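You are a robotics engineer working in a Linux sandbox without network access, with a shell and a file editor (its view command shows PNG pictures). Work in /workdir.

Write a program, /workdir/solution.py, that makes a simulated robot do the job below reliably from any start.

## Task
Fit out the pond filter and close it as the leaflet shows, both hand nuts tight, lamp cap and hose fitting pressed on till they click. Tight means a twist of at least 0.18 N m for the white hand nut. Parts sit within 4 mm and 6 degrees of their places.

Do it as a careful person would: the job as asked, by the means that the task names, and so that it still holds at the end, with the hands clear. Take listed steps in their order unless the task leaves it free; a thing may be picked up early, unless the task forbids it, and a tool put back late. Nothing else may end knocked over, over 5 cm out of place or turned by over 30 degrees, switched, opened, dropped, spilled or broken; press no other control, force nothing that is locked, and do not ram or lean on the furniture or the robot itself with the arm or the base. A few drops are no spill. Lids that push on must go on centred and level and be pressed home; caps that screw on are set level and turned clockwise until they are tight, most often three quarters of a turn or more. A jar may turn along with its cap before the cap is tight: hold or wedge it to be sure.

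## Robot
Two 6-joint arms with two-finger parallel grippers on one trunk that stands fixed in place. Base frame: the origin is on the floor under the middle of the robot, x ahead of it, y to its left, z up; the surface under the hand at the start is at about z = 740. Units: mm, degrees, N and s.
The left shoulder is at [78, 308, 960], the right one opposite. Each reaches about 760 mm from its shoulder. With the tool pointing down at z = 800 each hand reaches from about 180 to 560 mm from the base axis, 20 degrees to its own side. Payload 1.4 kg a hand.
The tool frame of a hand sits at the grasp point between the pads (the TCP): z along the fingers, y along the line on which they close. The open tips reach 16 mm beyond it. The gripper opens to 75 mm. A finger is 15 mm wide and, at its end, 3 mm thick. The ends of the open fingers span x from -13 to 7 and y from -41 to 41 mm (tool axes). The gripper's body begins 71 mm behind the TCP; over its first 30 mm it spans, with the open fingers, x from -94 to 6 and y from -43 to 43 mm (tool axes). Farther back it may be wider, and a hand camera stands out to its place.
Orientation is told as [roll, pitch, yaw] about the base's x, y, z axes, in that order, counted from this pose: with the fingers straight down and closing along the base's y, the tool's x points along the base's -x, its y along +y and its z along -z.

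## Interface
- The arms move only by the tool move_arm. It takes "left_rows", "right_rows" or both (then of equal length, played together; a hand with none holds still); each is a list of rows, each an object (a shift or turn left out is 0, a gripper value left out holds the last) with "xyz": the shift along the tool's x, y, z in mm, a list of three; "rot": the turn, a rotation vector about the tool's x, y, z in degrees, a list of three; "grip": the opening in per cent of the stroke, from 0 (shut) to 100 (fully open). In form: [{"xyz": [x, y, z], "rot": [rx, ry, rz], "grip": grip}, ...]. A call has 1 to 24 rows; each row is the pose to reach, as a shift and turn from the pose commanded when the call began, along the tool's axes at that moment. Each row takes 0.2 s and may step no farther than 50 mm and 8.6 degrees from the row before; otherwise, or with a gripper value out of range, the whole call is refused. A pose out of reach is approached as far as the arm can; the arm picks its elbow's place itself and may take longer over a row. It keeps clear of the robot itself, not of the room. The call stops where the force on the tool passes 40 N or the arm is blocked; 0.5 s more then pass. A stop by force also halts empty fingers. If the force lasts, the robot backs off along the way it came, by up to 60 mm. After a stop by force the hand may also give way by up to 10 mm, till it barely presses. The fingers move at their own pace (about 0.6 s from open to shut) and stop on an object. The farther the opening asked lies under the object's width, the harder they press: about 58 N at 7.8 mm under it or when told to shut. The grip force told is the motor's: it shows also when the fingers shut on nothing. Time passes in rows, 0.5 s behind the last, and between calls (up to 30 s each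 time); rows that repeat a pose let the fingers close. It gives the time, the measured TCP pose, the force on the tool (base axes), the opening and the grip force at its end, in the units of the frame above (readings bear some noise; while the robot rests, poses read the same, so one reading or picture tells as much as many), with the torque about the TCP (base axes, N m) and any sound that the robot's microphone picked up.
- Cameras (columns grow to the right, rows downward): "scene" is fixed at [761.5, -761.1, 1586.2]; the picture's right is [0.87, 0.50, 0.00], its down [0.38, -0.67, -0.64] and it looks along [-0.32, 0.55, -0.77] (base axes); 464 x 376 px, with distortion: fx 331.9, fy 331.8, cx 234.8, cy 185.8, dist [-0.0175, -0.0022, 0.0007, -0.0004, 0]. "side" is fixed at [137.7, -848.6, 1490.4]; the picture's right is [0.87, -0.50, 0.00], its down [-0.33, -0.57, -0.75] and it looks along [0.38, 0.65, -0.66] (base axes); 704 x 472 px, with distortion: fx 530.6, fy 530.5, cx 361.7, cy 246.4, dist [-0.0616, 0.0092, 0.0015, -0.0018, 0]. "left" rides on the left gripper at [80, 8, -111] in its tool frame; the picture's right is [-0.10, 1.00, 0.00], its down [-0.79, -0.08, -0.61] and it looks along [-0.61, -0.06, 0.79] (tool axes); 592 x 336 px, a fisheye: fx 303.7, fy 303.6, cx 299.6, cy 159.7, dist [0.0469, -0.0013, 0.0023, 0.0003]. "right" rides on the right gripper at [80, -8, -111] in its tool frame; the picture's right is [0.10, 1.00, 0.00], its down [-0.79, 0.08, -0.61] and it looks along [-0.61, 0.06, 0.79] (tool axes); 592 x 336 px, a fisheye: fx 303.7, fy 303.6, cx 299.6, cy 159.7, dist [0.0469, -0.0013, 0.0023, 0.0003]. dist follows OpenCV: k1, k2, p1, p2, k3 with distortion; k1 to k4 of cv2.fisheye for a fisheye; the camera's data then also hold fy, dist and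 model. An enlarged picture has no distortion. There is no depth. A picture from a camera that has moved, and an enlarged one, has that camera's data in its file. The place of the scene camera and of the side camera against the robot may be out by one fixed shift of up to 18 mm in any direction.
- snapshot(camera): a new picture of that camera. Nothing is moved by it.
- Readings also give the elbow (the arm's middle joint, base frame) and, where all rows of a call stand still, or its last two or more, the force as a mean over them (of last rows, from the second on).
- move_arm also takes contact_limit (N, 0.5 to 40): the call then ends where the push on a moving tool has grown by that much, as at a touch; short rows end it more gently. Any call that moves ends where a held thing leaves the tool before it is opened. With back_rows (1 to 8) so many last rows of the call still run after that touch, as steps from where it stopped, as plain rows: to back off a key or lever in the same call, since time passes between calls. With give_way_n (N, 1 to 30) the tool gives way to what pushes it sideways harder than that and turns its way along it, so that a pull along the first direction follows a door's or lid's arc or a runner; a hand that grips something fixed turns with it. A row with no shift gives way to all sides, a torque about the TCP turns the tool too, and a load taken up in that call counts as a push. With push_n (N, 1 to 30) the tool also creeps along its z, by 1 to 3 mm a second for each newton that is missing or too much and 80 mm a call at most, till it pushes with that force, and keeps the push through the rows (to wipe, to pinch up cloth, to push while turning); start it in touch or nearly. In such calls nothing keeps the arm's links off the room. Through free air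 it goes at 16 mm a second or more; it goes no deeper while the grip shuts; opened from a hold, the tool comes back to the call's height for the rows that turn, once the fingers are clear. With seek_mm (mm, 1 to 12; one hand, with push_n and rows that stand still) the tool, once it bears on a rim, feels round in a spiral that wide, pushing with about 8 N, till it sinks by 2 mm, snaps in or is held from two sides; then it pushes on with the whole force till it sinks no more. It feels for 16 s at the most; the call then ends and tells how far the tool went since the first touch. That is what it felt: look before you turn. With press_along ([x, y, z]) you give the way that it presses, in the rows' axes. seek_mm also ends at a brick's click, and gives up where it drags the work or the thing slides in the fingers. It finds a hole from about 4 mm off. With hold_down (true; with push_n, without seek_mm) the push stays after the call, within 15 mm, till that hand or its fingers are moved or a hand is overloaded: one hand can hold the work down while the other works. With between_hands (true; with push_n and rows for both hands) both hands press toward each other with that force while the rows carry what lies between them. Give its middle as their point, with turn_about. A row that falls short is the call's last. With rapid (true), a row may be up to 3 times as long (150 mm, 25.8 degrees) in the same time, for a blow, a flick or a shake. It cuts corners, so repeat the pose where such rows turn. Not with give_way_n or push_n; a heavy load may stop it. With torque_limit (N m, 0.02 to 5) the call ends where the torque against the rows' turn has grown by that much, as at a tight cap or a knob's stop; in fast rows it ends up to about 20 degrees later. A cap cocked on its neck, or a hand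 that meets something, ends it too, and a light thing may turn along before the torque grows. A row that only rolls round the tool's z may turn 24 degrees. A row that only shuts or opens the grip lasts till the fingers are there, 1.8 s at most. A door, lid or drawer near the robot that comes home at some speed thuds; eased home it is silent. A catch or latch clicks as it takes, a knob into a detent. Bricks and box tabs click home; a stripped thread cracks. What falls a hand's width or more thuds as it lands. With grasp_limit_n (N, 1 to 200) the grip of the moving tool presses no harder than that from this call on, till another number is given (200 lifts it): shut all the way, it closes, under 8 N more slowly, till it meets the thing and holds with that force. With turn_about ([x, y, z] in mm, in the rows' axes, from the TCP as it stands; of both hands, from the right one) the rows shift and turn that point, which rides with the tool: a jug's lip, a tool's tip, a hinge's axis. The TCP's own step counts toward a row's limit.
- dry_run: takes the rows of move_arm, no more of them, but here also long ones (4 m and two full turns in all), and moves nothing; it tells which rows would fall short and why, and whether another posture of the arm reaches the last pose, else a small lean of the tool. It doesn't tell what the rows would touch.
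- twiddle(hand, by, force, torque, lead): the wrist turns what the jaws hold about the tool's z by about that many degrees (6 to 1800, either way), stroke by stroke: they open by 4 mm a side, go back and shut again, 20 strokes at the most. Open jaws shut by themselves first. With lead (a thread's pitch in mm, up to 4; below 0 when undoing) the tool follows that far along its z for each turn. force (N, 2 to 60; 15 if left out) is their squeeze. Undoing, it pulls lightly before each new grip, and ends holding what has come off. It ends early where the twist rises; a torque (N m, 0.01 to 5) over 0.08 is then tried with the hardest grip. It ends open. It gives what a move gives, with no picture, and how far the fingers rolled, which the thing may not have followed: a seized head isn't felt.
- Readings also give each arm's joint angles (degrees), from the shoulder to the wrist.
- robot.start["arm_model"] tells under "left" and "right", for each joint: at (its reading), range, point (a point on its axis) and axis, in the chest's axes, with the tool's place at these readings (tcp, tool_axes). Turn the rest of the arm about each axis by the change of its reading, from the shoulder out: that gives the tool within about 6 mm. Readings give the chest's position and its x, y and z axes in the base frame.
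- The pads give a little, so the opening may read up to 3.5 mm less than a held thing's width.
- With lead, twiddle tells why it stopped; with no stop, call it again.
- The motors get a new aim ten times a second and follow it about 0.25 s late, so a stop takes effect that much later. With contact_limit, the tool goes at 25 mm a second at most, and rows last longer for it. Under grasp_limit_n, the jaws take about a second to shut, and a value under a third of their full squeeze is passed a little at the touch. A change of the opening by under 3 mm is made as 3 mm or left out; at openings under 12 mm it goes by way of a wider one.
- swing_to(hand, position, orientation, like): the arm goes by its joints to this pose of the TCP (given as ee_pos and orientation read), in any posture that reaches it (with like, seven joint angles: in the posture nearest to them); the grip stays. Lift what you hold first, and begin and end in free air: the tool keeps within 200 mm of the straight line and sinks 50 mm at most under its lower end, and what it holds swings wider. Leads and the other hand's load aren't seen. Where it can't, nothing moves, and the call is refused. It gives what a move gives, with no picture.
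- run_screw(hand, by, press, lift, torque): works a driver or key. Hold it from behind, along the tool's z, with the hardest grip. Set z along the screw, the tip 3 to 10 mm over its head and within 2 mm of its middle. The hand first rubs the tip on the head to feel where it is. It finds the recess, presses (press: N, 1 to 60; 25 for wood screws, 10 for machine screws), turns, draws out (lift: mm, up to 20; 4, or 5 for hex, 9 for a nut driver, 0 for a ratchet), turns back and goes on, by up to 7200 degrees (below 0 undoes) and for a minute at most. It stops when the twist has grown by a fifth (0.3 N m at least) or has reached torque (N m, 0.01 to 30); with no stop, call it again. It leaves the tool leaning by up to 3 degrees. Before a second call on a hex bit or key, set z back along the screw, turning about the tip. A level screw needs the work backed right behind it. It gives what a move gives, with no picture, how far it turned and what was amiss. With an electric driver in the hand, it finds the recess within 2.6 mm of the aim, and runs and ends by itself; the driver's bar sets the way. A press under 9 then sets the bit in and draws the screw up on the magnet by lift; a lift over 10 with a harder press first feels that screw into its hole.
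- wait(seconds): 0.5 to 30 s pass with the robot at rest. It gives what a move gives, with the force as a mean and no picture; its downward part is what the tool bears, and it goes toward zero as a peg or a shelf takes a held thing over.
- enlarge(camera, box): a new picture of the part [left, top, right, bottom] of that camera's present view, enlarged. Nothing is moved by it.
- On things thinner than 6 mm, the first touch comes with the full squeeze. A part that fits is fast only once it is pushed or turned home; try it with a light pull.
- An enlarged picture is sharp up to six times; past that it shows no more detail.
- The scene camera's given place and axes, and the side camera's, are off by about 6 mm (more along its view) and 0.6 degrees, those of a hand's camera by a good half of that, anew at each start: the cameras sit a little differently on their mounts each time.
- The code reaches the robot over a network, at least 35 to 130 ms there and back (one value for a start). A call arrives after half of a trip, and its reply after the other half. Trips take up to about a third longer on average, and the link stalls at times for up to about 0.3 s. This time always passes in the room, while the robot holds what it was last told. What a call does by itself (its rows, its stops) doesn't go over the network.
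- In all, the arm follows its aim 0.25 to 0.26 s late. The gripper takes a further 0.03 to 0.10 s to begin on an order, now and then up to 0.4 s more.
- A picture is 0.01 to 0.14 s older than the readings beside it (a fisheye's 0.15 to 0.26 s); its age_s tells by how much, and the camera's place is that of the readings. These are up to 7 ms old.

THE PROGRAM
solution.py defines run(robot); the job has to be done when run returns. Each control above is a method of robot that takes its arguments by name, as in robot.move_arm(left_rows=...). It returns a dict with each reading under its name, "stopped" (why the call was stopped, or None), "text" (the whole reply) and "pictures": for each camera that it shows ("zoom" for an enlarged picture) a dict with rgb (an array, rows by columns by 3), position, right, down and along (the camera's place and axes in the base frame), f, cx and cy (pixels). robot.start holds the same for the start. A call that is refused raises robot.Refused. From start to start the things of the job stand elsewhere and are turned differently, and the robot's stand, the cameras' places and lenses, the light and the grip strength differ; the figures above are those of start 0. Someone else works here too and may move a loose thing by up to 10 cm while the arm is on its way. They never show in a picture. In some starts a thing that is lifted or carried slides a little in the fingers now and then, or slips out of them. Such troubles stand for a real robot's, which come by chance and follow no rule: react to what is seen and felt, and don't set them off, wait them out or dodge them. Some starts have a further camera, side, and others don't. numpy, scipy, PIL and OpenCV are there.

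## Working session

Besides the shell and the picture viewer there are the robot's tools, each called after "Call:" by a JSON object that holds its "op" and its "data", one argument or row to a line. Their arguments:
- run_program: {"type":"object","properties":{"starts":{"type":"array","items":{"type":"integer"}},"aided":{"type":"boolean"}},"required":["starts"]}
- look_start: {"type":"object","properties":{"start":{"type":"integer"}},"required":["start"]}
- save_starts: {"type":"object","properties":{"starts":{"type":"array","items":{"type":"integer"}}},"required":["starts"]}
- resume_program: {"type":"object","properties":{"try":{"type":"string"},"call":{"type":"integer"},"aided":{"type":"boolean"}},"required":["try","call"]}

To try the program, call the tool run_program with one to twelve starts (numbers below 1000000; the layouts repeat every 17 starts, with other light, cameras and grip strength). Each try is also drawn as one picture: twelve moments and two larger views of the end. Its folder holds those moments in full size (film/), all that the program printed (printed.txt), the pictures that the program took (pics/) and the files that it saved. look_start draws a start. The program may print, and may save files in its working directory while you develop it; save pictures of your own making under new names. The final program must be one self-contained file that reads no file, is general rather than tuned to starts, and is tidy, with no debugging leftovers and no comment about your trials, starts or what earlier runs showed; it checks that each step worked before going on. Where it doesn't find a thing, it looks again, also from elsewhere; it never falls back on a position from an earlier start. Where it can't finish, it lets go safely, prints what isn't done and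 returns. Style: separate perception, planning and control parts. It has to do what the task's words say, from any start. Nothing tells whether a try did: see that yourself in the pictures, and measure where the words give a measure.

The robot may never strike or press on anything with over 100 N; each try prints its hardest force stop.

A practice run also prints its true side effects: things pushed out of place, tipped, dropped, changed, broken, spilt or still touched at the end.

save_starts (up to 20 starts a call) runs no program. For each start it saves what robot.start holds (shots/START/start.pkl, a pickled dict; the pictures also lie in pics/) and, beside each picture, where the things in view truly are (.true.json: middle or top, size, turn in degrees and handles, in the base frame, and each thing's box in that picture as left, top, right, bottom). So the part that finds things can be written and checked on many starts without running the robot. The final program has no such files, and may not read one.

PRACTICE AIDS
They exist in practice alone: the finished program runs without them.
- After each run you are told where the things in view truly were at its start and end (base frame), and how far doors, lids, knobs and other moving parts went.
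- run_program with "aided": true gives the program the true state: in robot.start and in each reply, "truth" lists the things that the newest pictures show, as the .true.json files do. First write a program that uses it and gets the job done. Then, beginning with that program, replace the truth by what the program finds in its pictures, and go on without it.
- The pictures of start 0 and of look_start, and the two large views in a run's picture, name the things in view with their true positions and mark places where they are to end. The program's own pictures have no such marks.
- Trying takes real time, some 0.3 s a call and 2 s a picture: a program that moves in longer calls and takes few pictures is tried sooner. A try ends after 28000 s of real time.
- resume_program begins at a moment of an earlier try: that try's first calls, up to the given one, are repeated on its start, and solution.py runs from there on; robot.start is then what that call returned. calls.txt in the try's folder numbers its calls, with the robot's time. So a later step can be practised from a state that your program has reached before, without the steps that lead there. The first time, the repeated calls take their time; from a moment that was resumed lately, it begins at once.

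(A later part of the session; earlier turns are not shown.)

```bash
cd /workdir; cat src/a_head.py src/a_kinematics.py src/b_solids.py src/c_robot.py
```

```text
"""Fits out the pond filter and closes it as its leaflet shows.

The file has four parts: the shapes of the things, perception (model fitting in pictures and a
filter that keeps the map and the arms' calibration), planning (grasps and free paths) and
control (the arms, and the steps of the job). Lengths are in mm, angles in radians.
"""
import collections
import copy
import functools
import itertools

import cv2
import numpy as np
from scipy.sparse.csgraph import dijkstra
from scipy.spatial import ConvexHull
from scipy.spatial.transform import Rotation

# ======================================================================================
# Geometry
# ======================================================================================

DEG = np.pi / 180
X, Y, Z = np.eye(3)
FINGERS_DOWN = np.diag([-1.0, 1.0, -1.0])


def rotation(vector):
    return cv2.Rodrigues(np.array(vector, float))[0]


def rotation_vector(matrix):
    return Rotation.from_matrix(matrix).as_rotvec()


def pose(place=(0, 0, 0), turn=None):
    result = np.eye(4)
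    result[:3, 3] = place
    if turn is not None:
        result[:3, :3] = turn
    return result


def upright(place, yaw=0.0):
    return pose(place, rotation(Z * yaw))


def inverse(frame):
    return pose(-frame[:3, :3].T @ frame[:3, 3], frame[:3, :3].T)


def apply(frame, points):
    return np.asarray(points) @ frame[:3, :3].T + frame[:3, 3]


def shifted(frame, shift):
    return pose(frame[:3, 3] + shift, frame[:3, :3])


def nudged(frame, step):
    """The frame, shifted and turned by a six-vector along its own axes."""
    return frame @ pose(step[:3], rotation(step[3:]))


def step_between(start, end):
    relative = inverse(start) @ end
    return np.r_[relative[:3, 3], rotation_vector(relative[:3, :3])]


def blend(start, end, share):
    turn = rotation_vector(start[:3, :3].T @ end[:3, :3])
    return pose(start[:3, 3] + share * (end[:3, 3] - start[:3, 3]), start[:3, :3] @ rotation(share * turn))


def adjoint(frame):
    """Maps a small step along the frame's axes to the same step along its parent's axes."""
    result = np.kron(np.eye(2), frame[:3, :3])
    result[:3, 3:] = np.cross(frame[:3, 3], frame[:3, :3].T).T
    return result


def unit(vectors):
    return vectors / np.maximum(np.linalg.norm(vectors, axis=-1, keepdims=True), 1e-9)


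def yaw_of(frame):
    return np.arctan2(frame[1, 0], frame[0, 0])


def angle_between(a, b):
    return np.arccos(np.clip(unit(a) @ unit(b), -1, 1))


def tool_pose(place, yaw, tilt=0.0):
    """A hand that heads along yaw, its fingers tilted from straight down toward that heading."""
    return pose(place, rotation(Z * yaw) @ rotation(-Y * tilt) @ FINGERS_DOWN)


def spread(lengths, angles):
    """Covariance of a step, from standard deviations in mm and in degrees."""
    return np.diag(np.r_[np.broadcast_to(lengths, 3), np.broadcast_to(angles, 3) * DEG] ** 2)


def turns(axis, angles):
    """Rotation matrices about one axis, for an array of angles."""
    cross = np.cross(np.eye(3), axis)
    angles = np.asarray(angles)[..., None, None]
    return np.eye(3) + np.sin(angles) * cross + (1 - np.cos(angles)) * (cross @ cross)


def wrapped(angles):
    return (angles + np.pi) % (2 * np.pi) - np.pi


class Chain:
    """An arm's kinematics. Its angles count from the posture with the upper arm up and the hand ahead."""

    ZERO = np.array([0, 0, 90, 0, 90, 0]) * DEG
    AXES = np.array([Z, Y, Y, Y, Z, X])
    TOOL = np.column_stack([-Z, Y, X])
    LEAST_BEND = 7 * DEG
    SHYNESS = np.array([0, 0, 8, 0, 0, 0]) * DEG

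    def __init__(self, model, chest):
        ranges = np.array(model["range"]) * DEG
        self.used = np.flatnonzero(ranges[:, 1] > ranges[:, 0])
        motion, points, axes = np.eye(4), [], []
        for joint, zero in zip(self.used, self.ZERO):
            point, axis = np.add(model["point"][joint], chest), unit(np.array(model["axis"][joint]))
            points.append(apply(motion, point))
            axes.append(motion[:3, :3] @ axis)
            motion = motion @ pose(point, rotation(axis * (zero - model["at"][joint] * DEG))) @ pose(-point)
        self.signs = np.sign((axes * self.AXES).sum(1))
        self.base = np.r_[points[0][:2], points[1][2]]
        wrist = (points[4][0], 0, points[5][2])
        path = [self.base, *points[1:4], wrist, wrist, apply(motion, np.add(model["tcp"], chest))]
        self.links = np.diff(path, axis=0) * [1, 0, 1]
        self.upper, self.fore = (complex(link[0], link[2]) for link in self.links[1:3])
        self.limits = np.sort((ranges[self.used] - self.ZERO[:, None]) * self.signs[:, None], axis=1)
        self.limits[2, 0] = self.LEAST_BEND - np.angle(self.upper / self.fore)

    def frames(self, angles):
        """The frames of the six joints and of the tool, for one posture or for many."""
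        angles = np.asarray(angles)
        result = np.zeros(angles.shape[:-1] + (7, 4, 4))
        result[..., 3, 3] = 1
        turn, place = np.eye(3), self.base
        for joint in range(6):
            turn = turn @ turns(self.AXES[joint], angles[..., joint])
            result[..., joint, :3, :3], result[..., joint, :3, 3] = turn, place
            place = place + turn @ self.links[joint]
        result[..., 6, :3, :3], result[..., 6, :3, 3] = turn @ self.TOOL, place
        return result

    def tool(self, angles):
        return self.frames(angles)[..., 6, :, :]

    def jacobian(self, angles):
        """The tool's step along its own axes for each joint's turn."""
        frames = self.frames(angles)
        axes = np.einsum("jab,jb->ja", frames[:6, :3, :3], self.AXES)
        shifts = np.cross(axes, frames[6, :3, 3] - frames[:6, :3, 3])
        return np.vstack([(shifts @ frames[6, :3, :3]).T, (axes @ frames[6, :3, :3]).T])

    def levers(self, angles, point):
        """How fast a point of the tool rises with each joint's turn."""
        frames = self.frames(angles)
        axes = np.einsum("jab,jb->ja", frames[:6, :3, :3], self.AXES)
        return np.cross(axes, apply(frames[6], point) - frames[:6, :3, 3])[:, 2]

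    def solve(self, tools):
        """The posture, elbow up, for one tool pose or for many. Check it with room()."""
        hand = tools[..., :3, :3] @ self.TOOL.T
        wrist = tools[..., :3, 3] - hand @ self.links[5] - self.base
        heading = np.arctan2(wrist[..., 1], wrist[..., 0])
        hand = turns(Z, -heading) @ hand
        pitch = np.arctan2(-hand[..., 2, 0], hand[..., 0, 0])
        reach = (np.hypot(wrist[..., 0], wrist[..., 1]) - self.links[0, 0] + 1j * wrist[..., 2]
                 - self.links[3, 0] * np.exp(-1j * pitch))
        cosine = (abs(reach) ** 2 - abs(self.upper) ** 2 - abs(self.fore) ** 2) / (2 * abs(self.upper * self.fore))
        elbow = np.arccos(np.clip(cosine, -1, 1)) - np.angle(self.upper / self.fore)
        shoulder = np.angle((self.upper + self.fore * np.exp(-1j * elbow)) / reach)
        return np.stack([heading, shoulder, elbow, wrapped(pitch - shoulder - elbow),
                         np.arcsin(np.clip(hand[..., 1, 0], -1, 1)), np.arctan2(-hand[..., 1, 2], hand[..., 1, 1])], -1)

    def room(self, angles):
        """The angle by which the posture keeps clear of the joints' limits and of a straight elbow."""
        return np.minimum(angles - self.limits[:, 0] - self.SHYNESS, self.limits[:, 1] - angles).min(-1)

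    def read(self, joint_readings, tool):
        """The posture that agrees best with the rounded readings of the joints and of the tool."""
        angles = (np.array(joint_readings)[self.used] * DEG - self.ZERO) * self.signs
        weights = 1 / np.r_[[0.08] * 3, [0.06 * DEG] * 3]
        rows = np.vstack([self.jacobian(angles) * weights[:, None], np.eye(6) / (0.05 * DEG)])
        misses = np.r_[step_between(self.tool(angles), tool) * weights, np.zeros(6)]
        return angles + np.linalg.lstsq(rows, misses, rcond=None)[0]


# ======================================================================================
# Shapes
# ======================================================================================

EDGE_SPACING = 1.5


class Solid:
    """A convex piece of one material, with points along those edges that a camera may see."""

    frame = np.eye(4)

    def __init__(self, corners, material, lines=(), sharp=True):
        self.corners = np.array(corners, float)
        self.material = material
        self.sharp = sharp
        hull = ConvexHull(self.corners)
        planes, self.volume = np.unique(hull.equations.round(6), axis=0), hull.volume
        self.normals, self.offsets = planes[:, :3], -planes[:, 3]
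        self.centre = (self.corners.min(0) + self.corners.max(0)) / 2
        self.radius = np.linalg.norm(self.corners - self.centre, axis=1).max()
        self.lines = [self.along(*line) for line in lines]

    @staticmethod
    def along(start, end):
        count = max(2, int(np.linalg.norm(end - start) / EDGE_SPACING))
        shares = (np.arange(count)[:, None] + 0.5) / count
        return np.c_[start + shares * (end - start), np.tile((end - start) / count, (count, 1))]

    def moved(self, frame):
        other, turn = copy.copy(self), frame[:3, :3].T
        other.corners, other.centre = apply(frame, self.corners), apply(frame, self.centre)
        other.normals, other.frame = self.normals @ turn, frame @ self.frame
        other.offsets = self.offsets + other.normals @ frame[:3, 3]
        other.lines = [np.c_[apply(frame, line[:, :3]), line[:, 3:] @ turn] for line in self.lines]
        return other

    def edges(self, eye):
        """Rows of a point and the way to the next point."""
        return self.lines

    def distance(self, points):
        return (points @ self.normals.T - self.offsets).max(-1)


class Box(Solid):
    def __init__(self, xs, ys, zs, material, frame=np.eye(4), sharp=True):
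        self.low, self.high = np.sort(np.array([xs, ys, zs], float)).T
        self.frame = frame
        corners = np.array(list(itertools.product(xs, ys, zs)), float)
        pairs = [apply(frame, pair) for pair in itertools.combinations(corners, 2) if (pair[0] != pair[1]).sum() == 1]
        super().__init__(apply(frame, corners), material, pairs, sharp)

    def distance(self, points):
        points = apply(inverse(self.frame), points)
        beyond = np.maximum(self.low - points, points - self.high)
        return np.linalg.norm(np.maximum(beyond, 0), axis=-1) + np.minimum(beyond.max(-1), 0)


class Blunt(Box):
    """A box with softened edges, of which only the outline can be seen."""

    def edges(self, eye):
        facing = self.normals @ eye > self.offsets
        return [line for line in self.lines if facing[abs(self.normals @ line[0, :3] - self.offsets) < 1e-2].sum() == 1]


class Round(Solid):
    """A cylinder or a cone's frustum about the z of its frame."""

    def __init__(self, radii, zs, material, frame=np.eye(4), sharp=True):
        self.radii, self.zs, self.frame = np.broadcast_to(radii, 2).astype(float), zs, frame
        super().__init__(np.vstack([self.circle(r, z, 24)[:, :3] for r, z in zip(self.radii, zs)]), material,
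                         sharp=sharp)
        self.lines = [self.circle(r, z, max(16, int(2 * np.pi * r / EDGE_SPACING))) for r, z in zip(self.radii, zs)]

    def circle(self, radius, z, count):
        angles = np.arange(count) * 2 * np.pi / count
        out = np.c_[np.cos(angles), np.sin(angles), np.zeros(count)] * radius
        return np.c_[apply(self.frame, out + Z * z), np.cross(Z, out) @ self.frame[:3, :3].T * 2 * np.pi / count]

    def edges(self, eye):
        eye = apply(inverse(self.frame), eye)
        radius_at_eye = self.radii[0] + np.diff(self.radii)[0] * (eye[2] - self.zs[0]) / np.diff(self.zs)[0]
        cosine = radius_at_eye / max(np.hypot(*eye[:2]), 1e-6)
        outline = []
        for side in (-1, 1) if abs(cosine) < 1 else ():
            angle = np.arctan2(eye[1], eye[0]) + side * np.arccos(cosine)
            ends = [(r * np.cos(angle), r * np.sin(angle), z) for r, z in zip(self.radii, self.zs)]
            outline.append(self.along(*apply(self.frame, ends)))
        return self.lines + outline

    def distance(self, points):
        local = apply(inverse(self.frame), points)
        out = np.hypot(local[..., 0], local[..., 1]) - self.radii.max()
        up = np.maximum(self.zs[0] - local[..., 2], local[..., 2] - self.zs[1])
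        return np.hypot(np.maximum(out, 0), np.maximum(up, 0)) + np.minimum(np.maximum(out, up), 0)


class Shape:
    """Solids that move as one. Marks are seen, like print or the mouth of a hole, but not felt."""

    def __init__(self, solids, marks=()):
        self.solids, self.marks = list(solids), list(marks)
        self.seen = self.solids + self.marks
        self.corners = np.vstack([solid.corners for solid in self.solids])
        self.low, self.high = self.corners.min(0), self.corners.max(0)
        self.centre = (self.low + self.high) / 2
        self.radius = np.linalg.norm(self.corners - self.centre, axis=1).max()

    def edges(self, eye):
        return np.vstack([line for solid in self.seen if solid.sharp for line in solid.edges(eye)])

    def distance(self, points):
        return np.min([solid.distance(points) for solid in self.solids], axis=0)

    def joined(self, other, frame):
        return Shape(self.solids + [solid.moved(frame) for solid in other.solids],
                     self.marks + [mark.moved(frame) for mark in other.marks])

    def cloud(self):
        """Points spread over its surface."""
        axes = [np.linspace(low, high, int((high - low) / 16) + 2) for low, high in zip(self.low, self.high)]
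        points = np.stack(np.meshgrid(*axes), -1).reshape(-1, 3)
        corners = np.vstack([solid.corners[::3 if len(solid.corners) > 8 else 1] for solid in self.solids])
        return np.vstack([points[abs(self.distance(points)) < 2], corners])

    def weight_centre(self):
        return np.average([solid.centre for solid in self.solids], axis=0, weights=[s.volume for s in self.solids])

    def rests(self):
        """The poses, standing first, in which it can lie on a top when it is tipped about its y."""
        profile, centre = self.corners[:, ::2], self.weight_centre[::2]
        hull, result = ConvexHull(profile), [np.eye(4)]
        for ends, (x, z, offset) in sorted(zip(hull.simplices, hull.equations), key=lambda side: side[1][1]):
            along = (profile[ends] - centre) @ [z, -x]
            if x > -1e-6 and z > -0.5 and min(along.max(), -along.min()) > max(2, -0.1 * (centre @ [x, z] + offset)):
                result.append(pose(-offset * Z, rotation(Y * np.arctan2(x, -z))))
        return result


def at(x, y=0.0):
    return pose((x, y, 0))


def both(half):
    return -half, half


def mouth(radius, z, frame=np.eye(4)):
    return Round(radius, (z - 0.05, z + 0.05), "any", frame)


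# The finger's profile in the tool's axes: z, thickness, and x of its slanted edge.
FINGER = ((16, 2, -5), (13, 2.5, -8), (0, 4.5, -19), (-16, 8.2, -34), (-34, 16, -46), (-50, 22.7, -75), (-62, 24, -94))
FINGER_BACK = 7.0
STROKE = 75.0
HAND_WEIGHT_AT = (-40, 0, -130)
PAD_MIDDLE = np.array([-2.0, 0.0, 6.0])


@functools.lru_cache(maxsize=64)
def hand_shape(opening):
    solids = [Box((-94, 9), both(42), (-95, -62), "hand", sharp=False),
              Round(29, (-200, -95), "hand", at(-44), sharp=False),
              Box((-15, 68), both(9), (-128, -118), "hand", sharp=False),
              Box((68, 102), both(22), (-138, -100), "hand", sharp=False)]
    for side in (-1, 1):
        rings = []
        for z, thickness, front in FINGER:
            back, inner = min(FINGER_BACK, 21.6 - z), side * (opening / 2 + 0.1)
            rings.append(np.array([(back, inner, z), (back, inner + side * thickness, z),
                                   (front, inner + side * thickness, z), (front, inner + side * 1.2 * (z < 0), z)]))
        for lower, upper in zip(rings, rings[1:]):
            lines = [(lower[1], upper[1]), (lower[3], upper[3])] if upper[0, 2] > -60 else []
            tip = [(lower[0], lower[1]), (lower[0], lower[3])] if lower is rings[0] else []
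            solids.append(Solid(np.vstack([lower, upper]), "hand", lines + tip))
        solids.append(Box((-94, 9), (side * opening / 2, side * (opening / 2 + 25)), (-74, -60), "hand", sharp=False))
    return Shape(solids)


@functools.lru_cache(maxsize=64)
def hand_balls(opening):
    """Rows of a centre and a radius, in the tool's axes, that together fill the hand."""
    balls = [(x, y, -80, 16) for x in (-80, -56, -32, -6) for y in (-28, 0, 28)]
    balls += [(-44, 0, z, 31) for z in (-108, -135)] + [(-80, 0, -102, 18)]
    balls += [(87, y, -120, 17) for y in both(7)] + [(x, 0, -122, 11) for x in (0, 20, 40, 60)]
    levels, thicknesses, fronts = np.array(FINGER[::-1], float).T
    for z, count in ((14.5, 3), (9, 4), (2, 5), (-6, 5), (-16, 5), (-27, 4), (-40, 4), (-59, 5)):
        radius = np.interp(z, levels, thicknesses) / 2 + 0.3
        for x in np.linspace(np.interp(z, levels, fronts) + radius, FINGER_BACK - radius + 0.5, count):
            balls += [(x, y, z, radius) for y in both(opening / 2 + radius)]
    return np.array(balls, float)


def rod(start, end, radius, material):
    way = np.subtract(end, start)
    across = unit(np.cross(way, Y))
    frame = pose(start, np.column_stack([across, np.cross(unit(way), across), unit(way)]))
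    return Round(radius, (0, np.linalg.norm(way)), material, frame, sharp=False)


# By the number of the joint that carries them: the arm's links as seen, and balls that fill them.
LINK_SHAPES = {1: Shape([rod((0, 0, -30), (0, 0, 300), 38, "any")]),
               2: Shape([rod((-20, 0, 55), (275, 0, 60), 36, "any")]),
               3: Shape([rod((-10, 0, 0), (60, 0, 0), 34, "hand"), rod((74, 0, -30), (74, 0, 98), 34, "hand")])}
LINK_BALLS = {1: np.array([(0, 0, z, 48) for z in (140, 200, 264)], float),
              2: np.array([(x, 0, 60, 42) for x in (20, 65, 110, 155, 200, 245)], float),
              3: np.array([(74, 0, 0, 42), (74, 0, 68, 45)], float)}
TRUNK = Shape([Box((-100, 162), both(420), (793, 857), "hand", sharp=False),
               Round(45, (857, 1700), "hand", sharp=False)]
              + [Round(55, (857, 965), "hand", at(60, y), sharp=False) for y in both(300)])
```

```bash
cd /workdir; cat src/c_things.py
```

```text
TABLE_Z, TABLE_SIZE = 740.0, np.array([712.0, 1218.0])
FLOOR, RIM, LID_TOP, THREAD_TOP, STUD_TOP = 8.0, 108.4, 113.4, 121.0, 128.0
STUD_X, INLET_X, OUTLET_X, ROW_Y = 142.0, -95.0, 84.0, 45.0
DIVIDER_XS = (-64.0, 41.0)
PAD_XS = (-44.5, -11.5, 21.5)
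ALONG_X = rotation(Y * 90 * DEG)


def tank_shape():
    solids = [Box(both(125), both(75), (5.2, FLOOR), "tank"),
              Round(13.6, (125, 151), "black", pose((0, 0, 31.2), ALONG_X))]
    marks = [Box(both(75.1), (-75.1, -75), zs, material) for zs, material in (((32, 62), "label"), ((62, 82), "any"))]
    marks += [Round(10.5, (FLOOR, 21.2), "grey", at(OUTLET_X))]
    marks += [Round(radii, zs, "grey", at(INLET_X, y))
              for radii, zs in ((4.05, (FLOOR, 34.6)), ((4.05, 1.85), (34.6, 40.4))) for y in (-ROW_Y, 0, ROW_Y)]
    for side in (-1, 1):
        solids += [Box(both(125), (70 * side, 75 * side), (5.2, 108), "tank"),
                   Box((120 * side, 125 * side), both(75), (5.2, 108), "tank"),
                   Blunt(both(155.9), (72 * side, 78.9 * side), (102.7, 109.2), "tank"),
                   Blunt((122 * side, 155.9 * side), both(78.9), (102.7, 109.2), "tank"),
                   Round(4, (109.2, 127.7), "steel", at(STUD_X * side))]
        ribs = [(x + 4 * way, 1.65, 96) for x in DIVIDER_XS for way in (-1, 1)] + [(-28, 2.6, 80), (5, 2.6, 80)]
        marks += [Box((x - half, x + half), (64.1 * side, 72 * side), (FLOOR, top), "tank") for x, half, top in ribs]
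        marks += [Round(23.9, (FLOOR, 20), "tank", at(OUTLET_X, ROW_Y * side)), mouth(21.4, 20, at(OUTLET_X, ROW_Y * side))]
    return Shape(solids, marks)


def lid_shape():
    return Shape([Box(both(156), both(79), (0, 5), "lid"),
                  Box(both(45), both(7.3), (5, 28.5), "lid"),
                  Round(15, (5, 12.2), "yellow", at(INLET_X)),
                  Round(16, (5, 16), "purple", at(OUTLET_X))],
                 [mouth(10.5, 12.2, at(INLET_X)), mouth(12.5, 16, at(OUTLET_X))]
                 + [mouth(5, 5, at(x)) for x in both(STUD_X)])


def divider_shape(colour, slits):
    return Shape([Box(both(2), both(68.8), (0, 87.8), colour)],
                 [Box(both(2.1), both(52), slits, "any", sharp=False)])


def pad_shape(colour):
    return Shape([Box(both(12.7), both(68), (0, 3.5), "dark"),
                  Box(both(12.8), both(67.8), (3.5, 68.4), colour),
                  Box(both(4.8), both(68.2), (68.4, 72), "dark"),
                  Box(both(4.7), both(19.6), (72, 93), colour + " tab")])


def brush_shape():
    return Shape([Round(19, (0, 3), "black"), Round(18.6, (3, 65), "black", sharp=False), Round(15, (65, 68), "black"),
                  Round(11, (68, 70), "dark"), Round(7.55, (70, 90.7), "white"), Round((7.55, 6.4), (90.7, 92), "white")])


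def cartridge_shape(colour):
    return Shape([Round(21, (0, 8.3), colour), Round(20.7, (8.3, 62), "any", sharp=False),
                  Round(21, (62, 67), colour), Round(8, (67, 90.6), colour)])


def standpipe_shape():
    return Shape([Round(14.9, (0, 87.3), "pipe")], [mouth(10.8, 87.3)])


def lamp_shape():
    return Shape([Round(7, (0, 81.6), "glass"), Round(12, (81.6, 105), "white")])


def nut_shape():
    angles = np.linspace(-22.5, 22.5, 7) * DEG
    radii, ways = 14.25 + 0.75 * np.cos(8 * angles), turns(Z, angles)[:, :, 0]
    rings = [(radii - inset)[:, None] * ways + z * Z for inset, z in ((0, 6), (0, 17), (1.45, 18.5))]
    lobe = Solid(np.vstack(rings + [6 * Z, 18.5 * Z]), "white", [pair for ring in rings for pair in zip(ring, ring[1:])])
    lobes = [lobe.moved(upright((0, 0, 0), yaw)) for yaw in np.arange(0, 360, 45) * DEG]
    return Shape([Round(8.4, (0, 6), "any")] + lobes, [mouth(4.1, 18.5)])


def cap_shape():
    return Shape([Round(19.9, (0, 30), "purple"), Round((19.9, 17.9), (30, 32), "purple")])


def fitting_shape():
    barbs = [Round((11.7, 10.4), zs, "yellow") for zs in ((26.2, 33.2), (33.2, 40.2), (40.2, 48))]
    return Shape([Round(10, (0, 12), "yellow"), Round(17, (12, 18), "yellow"), Round(10.6, (18, 26.2), "yellow")] + barbs,
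                 [mouth(7.2, 0), mouth(7, 48)])


def rack_shape():
    rails = [Box((x + 2.7 * side, x + 10 * side), both(49.8), (7.7, 29.7), "rack") for x in both(22) for side in (-1, 1)]
    return Shape([Box(both(36), (-128, 72), (0, 7.7), "rack"), Round(12.8, (7.7, 33.4), "rack", at(0, -110))] + rails)


def leaflet_shape():
    board = pose((0, 0, 3), rotation(Y * 30 * DEG))
    return Shape([Box((0, 188), both(208.5), (0, 3), "label"), Box((0, 3), both(208.5), (0, 301), "label", board)],
                 [Box((-0.1, 0), both(199), (10, 268), "any", board, sharp=False)])


def table_shape():
    """The table, with its origin on the middle of its top, its two posts and the fence to its left."""
    posts = [Box((295, 356), (545 * side, 609 * side), (0, 1200), "any", sharp=False) for side in (-1, 1)]
    fence = Box((-900, 900), (680, 720), (-700, 1200), "any", sharp=False)
    return Shape([Box(*map(both, TABLE_SIZE / 2), (-30, 0), "wood"), fence] + posts)


BARE_TABLE = Shape([Box((190, 800), both(500), (TABLE_Z - 30, TABLE_Z), "wood", sharp=False)])


# Where the fingers may close on a part: along the y of a frame. With the part's width there, a cost,
# and how much nearer to their tips than the middle of the pads they take it.
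Hold = collections.namedtuple("Hold", "frame width cost retreat", defaults=[0])


class Part:
    """A kind of thing. Its symmetry is the number of turns about its z that leave it the same (0: any)."""

    def __init__(self, shape, symmetry=1, holds=(), squeeze=40, weight=0.4, yaws=None):
        self.weight = weight
        self.shape, self.symmetry, self.holds, self.squeeze, self.yaws = shape, symmetry, holds, squeeze, yaws
        self.twins = np.array([upright((0, 0, 0), yaw) for yaw in np.arange(0, 360, 360 / (symmetry or 24)) * DEG])

    def has_heading(self, frame):
        return self.symmetry > 0 or abs(frame[2, 2]) < 0.9

    def distinct_yaws(self, rest, step=10):
        if self.yaws is not None or not self.has_heading(rest):
            return np.zeros(1) if self.yaws is None else self.yaws
        return np.arange(0, 360 / (self.symmetry if abs(rest[2, 2]) > 0.9 else 1), step) * DEG


def on_axis(*rows):
    return [Hold(pose(Z * z), *rest) for z, *rest in rows]


def job_parts():
    """The things of the job, in the order in which they are best searched for."""
    across = 90 * DEG
    tab = [Hold(upright((0, 0, 85), across), 10, 0), Hold(pose((0, 0, 85)), 40, 1.5)]
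    edge = [Hold(upright((0, y, 78), across), 4, abs(y) / 25) for y in (-30, 0, 30)]
    handle = [Hold(upright((x, 0, 19), yaw), 15, abs(x) / 12) for x in (-18, 0, 18) for yaw in (0, np.pi)]
    cage = on_axis((82, 16, 0), (52, 42, 1.5))
    ends = [Hold(pose((0, 0, 24), rotation(X * across)), 48, 2)]
    brush = Part(brush_shape(), 0, on_axis((83, 15, 0)))
    nut = Part(nut_shape(), 8, [Hold(upright((0, 0, z), yaw * DEG), 30, cost + yaw / 30)
                                for z, cost in ((15.5, 0), (18, 0.7)) for yaw in (0, 22.5)])
    return {"table": Part(table_shape()), "tank": Part(tank_shape()), "lid": Part(lid_shape(), 1, handle, 58, 2.2),
            "leaflet": Part(leaflet_shape(), yaws=np.arange(-25, 26, 5) * DEG),
            **{colour + " pad": Part(pad_shape(colour), 2, tab) for colour in ("blue", "red", "green")},
            **{colour + " cartridge": Part(cartridge_shape(colour), 0, cage) for colour in ("orange", "purple")},
            "rack": Part(rack_shape()), "yellow divider": Part(divider_shape("yellow", (6, 42)), 2, edge),
            "white divider": Part(divider_shape("white", (44, 80)), 2, edge),
            "lamp": Part(lamp_shape(), 0, on_axis((104.5, 24, 0))),
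            "brush 1": brush, "brush 2": brush, "brush 3": brush,
            "standpipe": Part(standpipe_shape(), 0, on_axis((78, 30, 0), (55, 30, 1), (33, 30, 1), (10, 30, 1))),
            "lamp cap": Part(cap_shape(), 0, on_axis((20, 40, 0), (13, 40, 0.5))),
            "hose fitting": Part(fitting_shape(), 0, on_axis((33, 23, 0), (39, 23, 0, 4.5), (15, 34, 1), (4, 20, 1)) + ends),
            "nut 1": nut, "nut 2": nut}


IN_RACK = {"yellow divider": (-22, 0, 7.7), "white divider": (22, 0, 7.7), "lamp": (0, -110, 7.7)}
```

```bash
cd /workdir; cat src/h_plan.py src/h_tasks.py
```

```text
# ======================================================================================
# Planning: free space and paths
# ======================================================================================

JOINT_ROOM = 3.5 * DEG


class Space:
    """Tells how far an arm, with what it carries, keeps clear of everything else."""

    FAR, ARM_GAP = 40.0, 15.0

    def __init__(self, world, limb, opening=None, without=(), loaded=True, alone=False):
        self.limb, self.chain = limb, limb.chain
        self.balls = hand_balls(round(limb.opening if opening is None else opening))
        self.bodies = [(TRUNK, np.eye(4))]
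        for thing in world.things.values():
            if thing.holder is limb and loaded:
                cloud = apply(thing.unknown.value, thing.shape.cloud)
                self.balls = np.vstack([self.balls, np.c_[cloud, np.ones(len(cloud))]])
            elif thing.known and thing.holder is not limb and thing not in without:
                self.bodies.append((thing.shape, thing.frame))
        self.other_arm = [] if alone else world.other(limb).bodies()

    def clearance(self, postures):
        frames = self.chain.frames(np.reshape(postures, (-1, 6)))
        groups = {6: self.balls, **LINK_BALLS}
        radii = np.tile(np.concatenate([balls[:, 3] for balls in groups.values()]), len(frames))
        centres = np.concatenate([balls[:, :3] @ frames[:, k, :3, :3].swapaxes(1, 2) + frames[:, k, None, :3, 3]
                                  for k, balls in groups.items()], axis=1).reshape(-1, 3)
        gaps = np.full(len(centres), self.FAR)
        reach = (radii + self.FAR + self.ARM_GAP)[:, None]
        lows, highs = (centres - reach).T.copy(), (centres + reach).T.copy()
        for number, (shape, frame) in enumerate(self.other_arm + self.bodies):
            corners = apply(frame, shape.corners)
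            near = np.ones(len(centres), bool)
            for axis in range(3):
                near &= (lows[axis] < corners[:, axis].max()) & (highs[axis] > corners[:, axis].min())
            if near.any():
                distances = shape.distance(apply(inverse(frame), centres[near])) - radii[near]
                gaps[near] = np.minimum(gaps[near], distances - self.ARM_GAP * (number < len(self.other_arm)))
        return gaps.reshape(len(frames), -1).min(1).reshape(np.shape(postures)[:-1])

    def travel(self, starts, ends):
        """About how far the parts of the arm move between postures."""
        return np.linalg.norm((np.asarray(ends) - starts) * (520, 480, 420, 330, 260, 170), axis=-1)

    def path(self, goal, wanted=26.0):
        """Postures that lead from the present one to the goal through free air, or None."""
        ends = np.array([self.limb.true_angles(), goal])
        at_ends = np.minimum(self.clearance(ends) - 1.5, wanted)

        def is_free(start, end):
            postures = np.linspace(start, end, int(self.travel(start, end) / 14) + 2)
            needed = (at_ends + 0.25 * np.maximum(self.travel(ends, postures[:, None]) - 10, 0)).min(1)
            return (self.clearance(postures) > np.minimum(needed, wanted)).all()

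        if is_free(*ends):
            return [goal]
        nodes = np.vstack([self.raised(ends[0]), self.raised(ends[1]), roaming_postures(self.limb)[:150]])
        nodes = np.vstack([ends, nodes[self.clearance(nodes) > 0.7 * wanted]])
        lengths = self.travel(nodes[:, None], nodes) + 40
        checked = set()
        for _ in range(250):
            route = cheapest_route(lengths)
            if route is None:
                return None
            for a, b in zip(route, route[1:]):
                if (a, b) not in checked and not is_free(nodes[a], nodes[b]):
                    lengths[a, b] = lengths[b, a] = np.inf
                    break
                checked.add((a, b))
            else:
                return list(nodes[route[1:]])
        return None

    def raised(self, posture):
        """Postures above the given one and drawn back from it."""
        tool = self.chain.tool(posture)
        inward = unit((self.chain.base - tool[:3, 3]) * (1, 1, 0))
        tools = [shifted(tool, up * Z + back * inward) for up in (25, 60, 110, 170, 230) for back in (0, 40, 110)]
        lifted = [posture - np.array([0, shoulder, 0, wrist, 0, 0]) * DEG for shoulder in (6, 14, 25) for wrist in (0, -12)]
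        postures = np.vstack([self.chain.solve(np.array(tools)), lifted])
        return postures[self.limb.room(postures) > JOINT_ROOM]


def cheapest_route(costs):
    """The nodes from node 0 to node 1, or None."""
    totals, before = dijkstra(costs, indices=0, return_predecessors=True)
    route = [1]
    while np.isfinite(totals[1]) and route[0] != 0:
        route.insert(0, before[route[0]])
    return route if route[0] == 0 else None


@functools.lru_cache(maxsize=2)
def roaming_postures(limb):
    """Postures spread over the air above the table, to pass through or to look from."""
    rng, tools = np.random.default_rng(1), []
    for _ in range(9000):
        place = rng.uniform((190, -560, 880), (680, 560, 1130))
        outward = np.arctan2(*(place - limb.chain.base)[1::-1])
        tools.append(tool_pose(place, outward + rng.uniform(-95, 95) * DEG, rng.uniform(-25, 55) * DEG))
    postures = limb.chain.solve(np.array(tools))
    return postures[(limb.chain.room(postures) > 9 * DEG) & (abs(postures[:, 0]) < 75 * DEG)]


def viewpoint(world, limb, points, hidden=(), keep_off=(), unlike=(), distance=260.0):
    """A posture from which the hand's camera sees the points well, and not along the directions given."""
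    postures = np.vstack([limb.true_angles(), roaming_postures(limb)])
    cameras = limb.chain.tool(postures) @ limb.mount.value
    middle = np.mean(points, axis=0)
    rays = middle - cameras[:, :3, 3]
    right, down, along = np.einsum("na,nab->bn", unit(rays), cameras[:, :3, :3])
    space = Space(world, limb)
    space.other_arm += keep_off
    costs = (2 * np.log(np.linalg.norm(rays, axis=1) / distance) ** 2 + space.travel(postures[0], postures) / 2500
             + 1.5 * right ** 2 + 3 * (down + 0.15) ** 2 + 2 * (unit(rays)[:, 2] + 0.7) ** 2
             + sum(2.5 * np.maximum(unit(rays) @ unit(way), 0.1) ** 2 + (unit(rays) @ unit(way)) ** 2 for way in unlike))
    costs[(along < 0.5) | (abs(right) > 0.65) | (abs(down) > 0.4)] = np.inf
    some = np.argsort(costs)[:400]
    some = some[np.isfinite(costs[some]) & (space.clearance(postures[some]) > 30)][:50]
    bodies = [(thing.shape, thing.frame) for thing in world.things.values() if thing.known and thing not in hidden]
    bodies += world.other(limb).bodies()
    for k in some:
        rays = points - cameras[k, :3, 3]
        own = [(limb.bodies()[0][0], cameras[k] @ inverse(limb.mount.value))]
        depth = cast(own + bodies, cameras[k, :3, 3], unit(rays))[0]
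        costs[k] += 5 * np.mean(depth < np.linalg.norm(rays, axis=1) - 4)
    return postures[some[np.argsort(costs[some])[:4]]]


# ======================================================================================
# Planning: grasps and transfers
# ======================================================================================

GAP = 5.0

Grasp = collections.namedtuple("Grasp", "tool width cost")
Leg = collections.namedtuple("Leg", "limb grasp tool destination")


class Station:
    """Where a thing can be taken or left, in its holder's frame, and how far it goes straight up to be free.

    Gates are the heights over the station at which the thing enters a narrow place, each with the
    play that there is along x and y. Push is the force that seats it. Care weighs against a slanted hand.
    """

    def __init__(self, holder, local, lift=45.0, gates=(), push=0.0, care=1.0):
        self.holder, self.local, self.lift, self.gates, self.push, self.care = holder, local, lift, gates, push, care

    @property
    def frame(self):
        return self.holder.frame @ self.local if self.holder else self.local


@functools.lru_cache(maxsize=None)
def grasps_of(part):
    """The hand's poses, in the part's frame, in which nothing but the pads touches the part."""
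    result = []
    for hold in part.holds:
        balls = hand_balls(hold.width + 6)
        for tilt in np.arange(-180, 180, 7.5) * DEG if hold.frame[2, 2] > 0.9 else [0.0]:
            for retreat in np.clip((0, 1.5, 3, 5), hold.retreat, None):
                tool = hold.frame @ tool_pose((0, 0, 0), 0, tilt) @ pose(-PAD_MIDDLE - retreat * Z)
                if (part.shape.distance(apply(tool, balls[:, :3])) - balls[:, 3]).min() > 2:
                    result.append(Grasp(tool, hold.width, hold.cost + retreat / 4))
                    break
    return result


def strain(limb, postures, tools, care, least_room):
    """How awkward postures are for exact work; infinite where the arm can't take them."""
    room = limb.room(postures)
    lean = np.arccos(np.clip(-tools[..., 2, 2], -1, 1))
    costs = care * (lean / (32 * DEG)) ** 2 + (postures[..., 4] / (55 * DEG)) ** 2 + np.maximum(0, 1.5 - room / (10 * DEG))
    return np.where(room > least_room, costs + 0.3 * (postures[..., 5] / (100 * DEG)) ** 2, np.inf)


class Access:
    """What each grasp costs an arm at a station. Until it is checked, only the arm's reach counts."""

    def __init__(self, world, limb, thing, station, grasps, reserve=1.0):
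        self.reserve = reserve
        self.world, self.limb, self.thing, self.station, self.grasps = world, limb, thing, station, grasps
        self.tools = station.frame @ thing.part.twins @ np.array([grasp.tool for grasp in grasps])[:, None]
        self.all_costs = self.reach(0) + 0.3 * self.reach(station.lift)
        lowest = (self.tools[..., 2, :] @ np.array([(87, 0, -120, 1), (-94, 42, -80, 1), (-94, -42, -80, 1)]).T).min(-1)
        self.all_costs[lowest < TABLE_Z + 15] = np.inf
        self.checked = False

    def lifted(self, tools, height):
        return tools + np.multiply.outer(height, pose(Z) - np.eye(4))

    def reach(self, height):
        tools = self.lifted(self.tools, height)
        return strain(self.limb, self.limb.chain.solve(tools), tools, self.station.care, JOINT_ROOM * self.reserve)

    @property
    def costs(self):
        return self.all_costs.min(1)

    def tool(self, number):
        return self.tools[number, self.all_costs[number].argmin()]

    def check(self):
        self.checked = True
        self.all_costs[self.all_costs > self.all_costs.min() + 20] = np.inf
        self.weigh_clearance(GAP, np.zeros(1), 0)
        self.all_costs[self.all_costs.argsort(1).argsort(1) >= 7] = np.inf
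        for gap in (GAP, 0):
            self.weigh_clearance(gap, np.linspace(0, self.station.lift, int(self.station.lift / 14) + 2), 1)

    def weigh_clearance(self, gap, heights, weight):
        widths = np.array([grasp.width for grasp in self.grasps])
        needed = self.reserve * (3.5 + 4 * heights / heights.max(initial=1)) - 2
        for width in set(widths):
            chosen = np.isfinite(self.all_costs) & (widths == width)[:, None]
            if chosen.any():
                space = Space(self.world, self.limb, width + 2 * gap, [self.thing], loaded=False, alone=True)
                gaps = space.clearance(self.limb.chain.solve(self.lifted(self.tools[chosen][:, None], heights)))
                tight = 1.5 * np.maximum(0, 1 - gaps.min(1) / 9) + np.maximum(0, 1 - gaps[:, -1] / 20)
                self.all_costs[chosen] += np.where((gaps > needed).all(1), weight * tight, np.inf)


def free_spots(world, thing, rest_numbers):
    """Stations on the table, away from its edges and from other things."""
    table, shape = world.things["table"], thing.shape
    half = TABLE_SIZE / 2 - 45
    places = apply(table.frame, np.mgrid[-half[0]:half[0]:15, -half[1]:half[1]:15, 0:1].reshape(3, -1).T)
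    bodies = [(other.shape, other.frame) for other in world.things.values()
              if other.known and other not in (thing, table)] + [(TRUNK, np.eye(4))]

    def room(points):
        edge = (TABLE_SIZE / 2 - abs(apply(inverse(table.frame), points)[:, :2])).min(1)
        return np.min([edge] + [body.distance(apply(inverse(frame), points)) for body, frame in bodies], axis=0)

    reaches = np.array([np.linalg.norm((places - limb.chain.base)[:, :2], axis=1) for limb in world.limbs.values()])
    rooms = np.minimum(room(places + 10 * Z), room(places + 100 * Z))
    stations = []
    for reach in (reaches.max(0), *reaches):
        merits = np.minimum(rooms, shape.radius + 35) - abs(reach - 360) / 8
        for _ in range(5):
            place = places[merits.argmax()]
            merits[np.linalg.norm(places - place, axis=1) < 60] = -np.inf
            for rest in (shape.rests[number] for number in rest_numbers):
                centred = shifted(rest, -apply(rest, shape.centre) * (1, 1, 0))
                for yaw in thing.part.distinct_yaws(rest, 30):
                    frame = upright(place, yaw) @ centred
                    if room(apply(frame, shape.cloud)).min() > 18:
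                        stations.append(Station(None, frame))
    return stations


def first_leg(world, thing, source, target, extra=(), banned=()):
    """The first move of the cheapest way from source to target, if need be with rests between. Or None."""
    grasps = grasps_of(thing.part)
    limbs = list(world.limbs.values())
    if thing.holder in limbs:
        grasps = [Grasp(inverse(thing.unknown.value), thing.width, 0)] + grasps
    own_costs = np.tile([grasp.cost + 5.0 for grasp in grasps], len(limbs))
    stations, accesses, best = [source, target], [], (np.inf, None)
    lying = abs(source.frame[2, 2] - 1) > 0.1
    for widen in (list, lambda: [*extra, *free_spots(world, thing, range(min(2, len(thing.shape.rests)) if lying else 1))]):
        stations += widen()
        accesses += [[Access(world, limb, thing, station, grasps) for limb in limbs] for station in stations[len(accesses):]]
        for access in accesses[0] if thing.holder in limbs else ():
            access.checked, access.all_costs[:] = True, np.inf
            access.all_costs[0, 0] = 0 if access.limb is thing.holder else np.inf
        for _ in range(60):
            costs = np.array([np.concatenate([access.costs for access in row]) for row in accesses])
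            costs[0, list(banned)] = np.inf
            legs = np.array([(costs + row + own_costs).min(1) for row in costs])
            route = cheapest_route(legs)
            if route is None:
                break
            choices = [(costs[a] + costs[b] + own_costs).argmin() for a, b in zip(route, route[1:])]
            needed = [accesses[k][choice // len(grasps)] for choice, *pair in zip(choices, route, route[1:]) for k in pair]
            if all(access.checked for access in needed):
                number = choices[0] % len(grasps)
                best = (legs[route[:-1], route[1:]].sum(),
                        Leg(needed[0].limb, grasps[number], needed[0].tool(number), stations[route[1]]))
                thing.route = [(limbs[c // len(grasps)].name, stations[k].frame[:3, 3].round(),
                                round(np.degrees(np.arccos(-accesses[k][c // len(grasps)].tool(c % len(grasps))[2, 2]))))
                               for c, k in zip(choices, route[1:])], round(best[0], 1)
                break
            for access in needed:
                if not access.checked:
                    access.check()
        if best[0] < 11:
            break
    return best[1]


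def screwing_leg(world, nut, station):
    """The arm and the grasp for turning a nut on its stud, and how far that arm can swing to either side.

    The hand heads away from its shoulder. There the big joints hardly move, so their friction hides no twist.
    """
    swings, options = np.arange(0, 91, 10) * DEG, []
    for limb, grasp in itertools.product(world.limbs.values(), grasps_of(nut.part)):
        if abs(grasp.tool[1, 1] - 1) > 1e-3 or grasp.tool[2, 2] > -0.6:
            continue
        outward = np.arctan2(*(station.frame[:3, 3] - limb.chain.base)[1::-1])
        tools = np.array([[upright(station.frame[:3, 3], outward + yaw) @ grasp.tool for yaw in both(swing)]
                          for swing in swings])
        postures = limb.chain.solve(tools)
        good = np.isfinite(strain(limb, postures, tools, 0, JOINT_ROOM))
        if good[:3].all():
            good &= Space(world, limb, grasp.width + 2 * GAP, [nut], alone=True).clearance(postures) > 3
            reach = swings[np.cumprod(good.all(1)).sum() - 1] * good[0].all()
            cost = grasp.cost + strain(limb, postures[0, 0], tools[0, 0], 3, 0) + 1 / (reach + 1e-3)
            options.append((cost, Leg(limb, grasp, tools[0, 0], station), reach))
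    return min(options, key=lambda option: option[0], default=(0, None, 0))[1:]


def seats(things):
    """The leaflet's steps in their order: each part with its station."""
    tank, lid = things["tank"], things["lid"]

    def inside(x, y, *gates, push=6.0):
        return Station(tank, pose((x, y, FLOOR)), RIM - FLOOR + 14, gates, push, 2)

    slot, bay = ((100, 2, 0.7), (89, 0.5, 3)), ((100, 2, 1), (89, 0.7, 3))
    pin, socket = ((100, 2.5, 2.5), (28, 0.8, 0.8)), ((100, 3, 2), (12, 0.7, 0.7))
    return {"yellow divider": inside(DIVIDER_XS[0], 0, *slot), "white divider": inside(DIVIDER_XS[1], 0, *slot),
            **{f"brush {k + 1}": inside(INLET_X, y, *pin, push=10) for k, y in enumerate((ROW_Y, -ROW_Y, 0))},
            **{colour + " pad": inside(x, 0, *bay) for colour, x in zip(("blue", "red", "green"), PAD_XS)},
            "standpipe": inside(OUTLET_X, 0, (100, 3, 3), (13, 0.6, 0.6), push=20),
            "purple cartridge": inside(OUTLET_X, ROW_Y, *socket), "orange cartridge": inside(OUTLET_X, -ROW_Y, *socket),
            "lid": Station(tank, pose(Z * RIM), 34, ((STUD_TOP - RIM, 0.5, 0.5),), 6, 2),
            **{f"nut {k + 1}": Station(tank, pose((x, 0, THREAD_TOP)), 24, ((STUD_TOP - THREAD_TOP, 0.5, 0.5),), 4, 2)
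               for k, x in enumerate(both(STUD_X))},
            "lamp": Station(lid, pose((OUTLET_X, 0, -76.6)), 105, ((81.6, 0.5, 0.5), (11, 0.7, 0.7)), 4, 2),
            "hose fitting": Station(lid, pose((INLET_X, 0, 0.2)), 28, ((12, 0.5, 0.5),), 6, 2),
            "lamp cap": Station(lid, pose((OUTLET_X, 0, 5)), 38, ((23.4, 1.5, 1.5), (11, 0.5, 0.5)), 6, 2)}


def askew_rests(tank):
    """Stations for the lid across the open tank, where the hand can take it anew."""
    return [Station(tank, upright(Z * RIM, yaw), 34) for yaw in np.arange(0, 360, 15) * DEG if abs(np.sin(yaw)) > 0.7]
```

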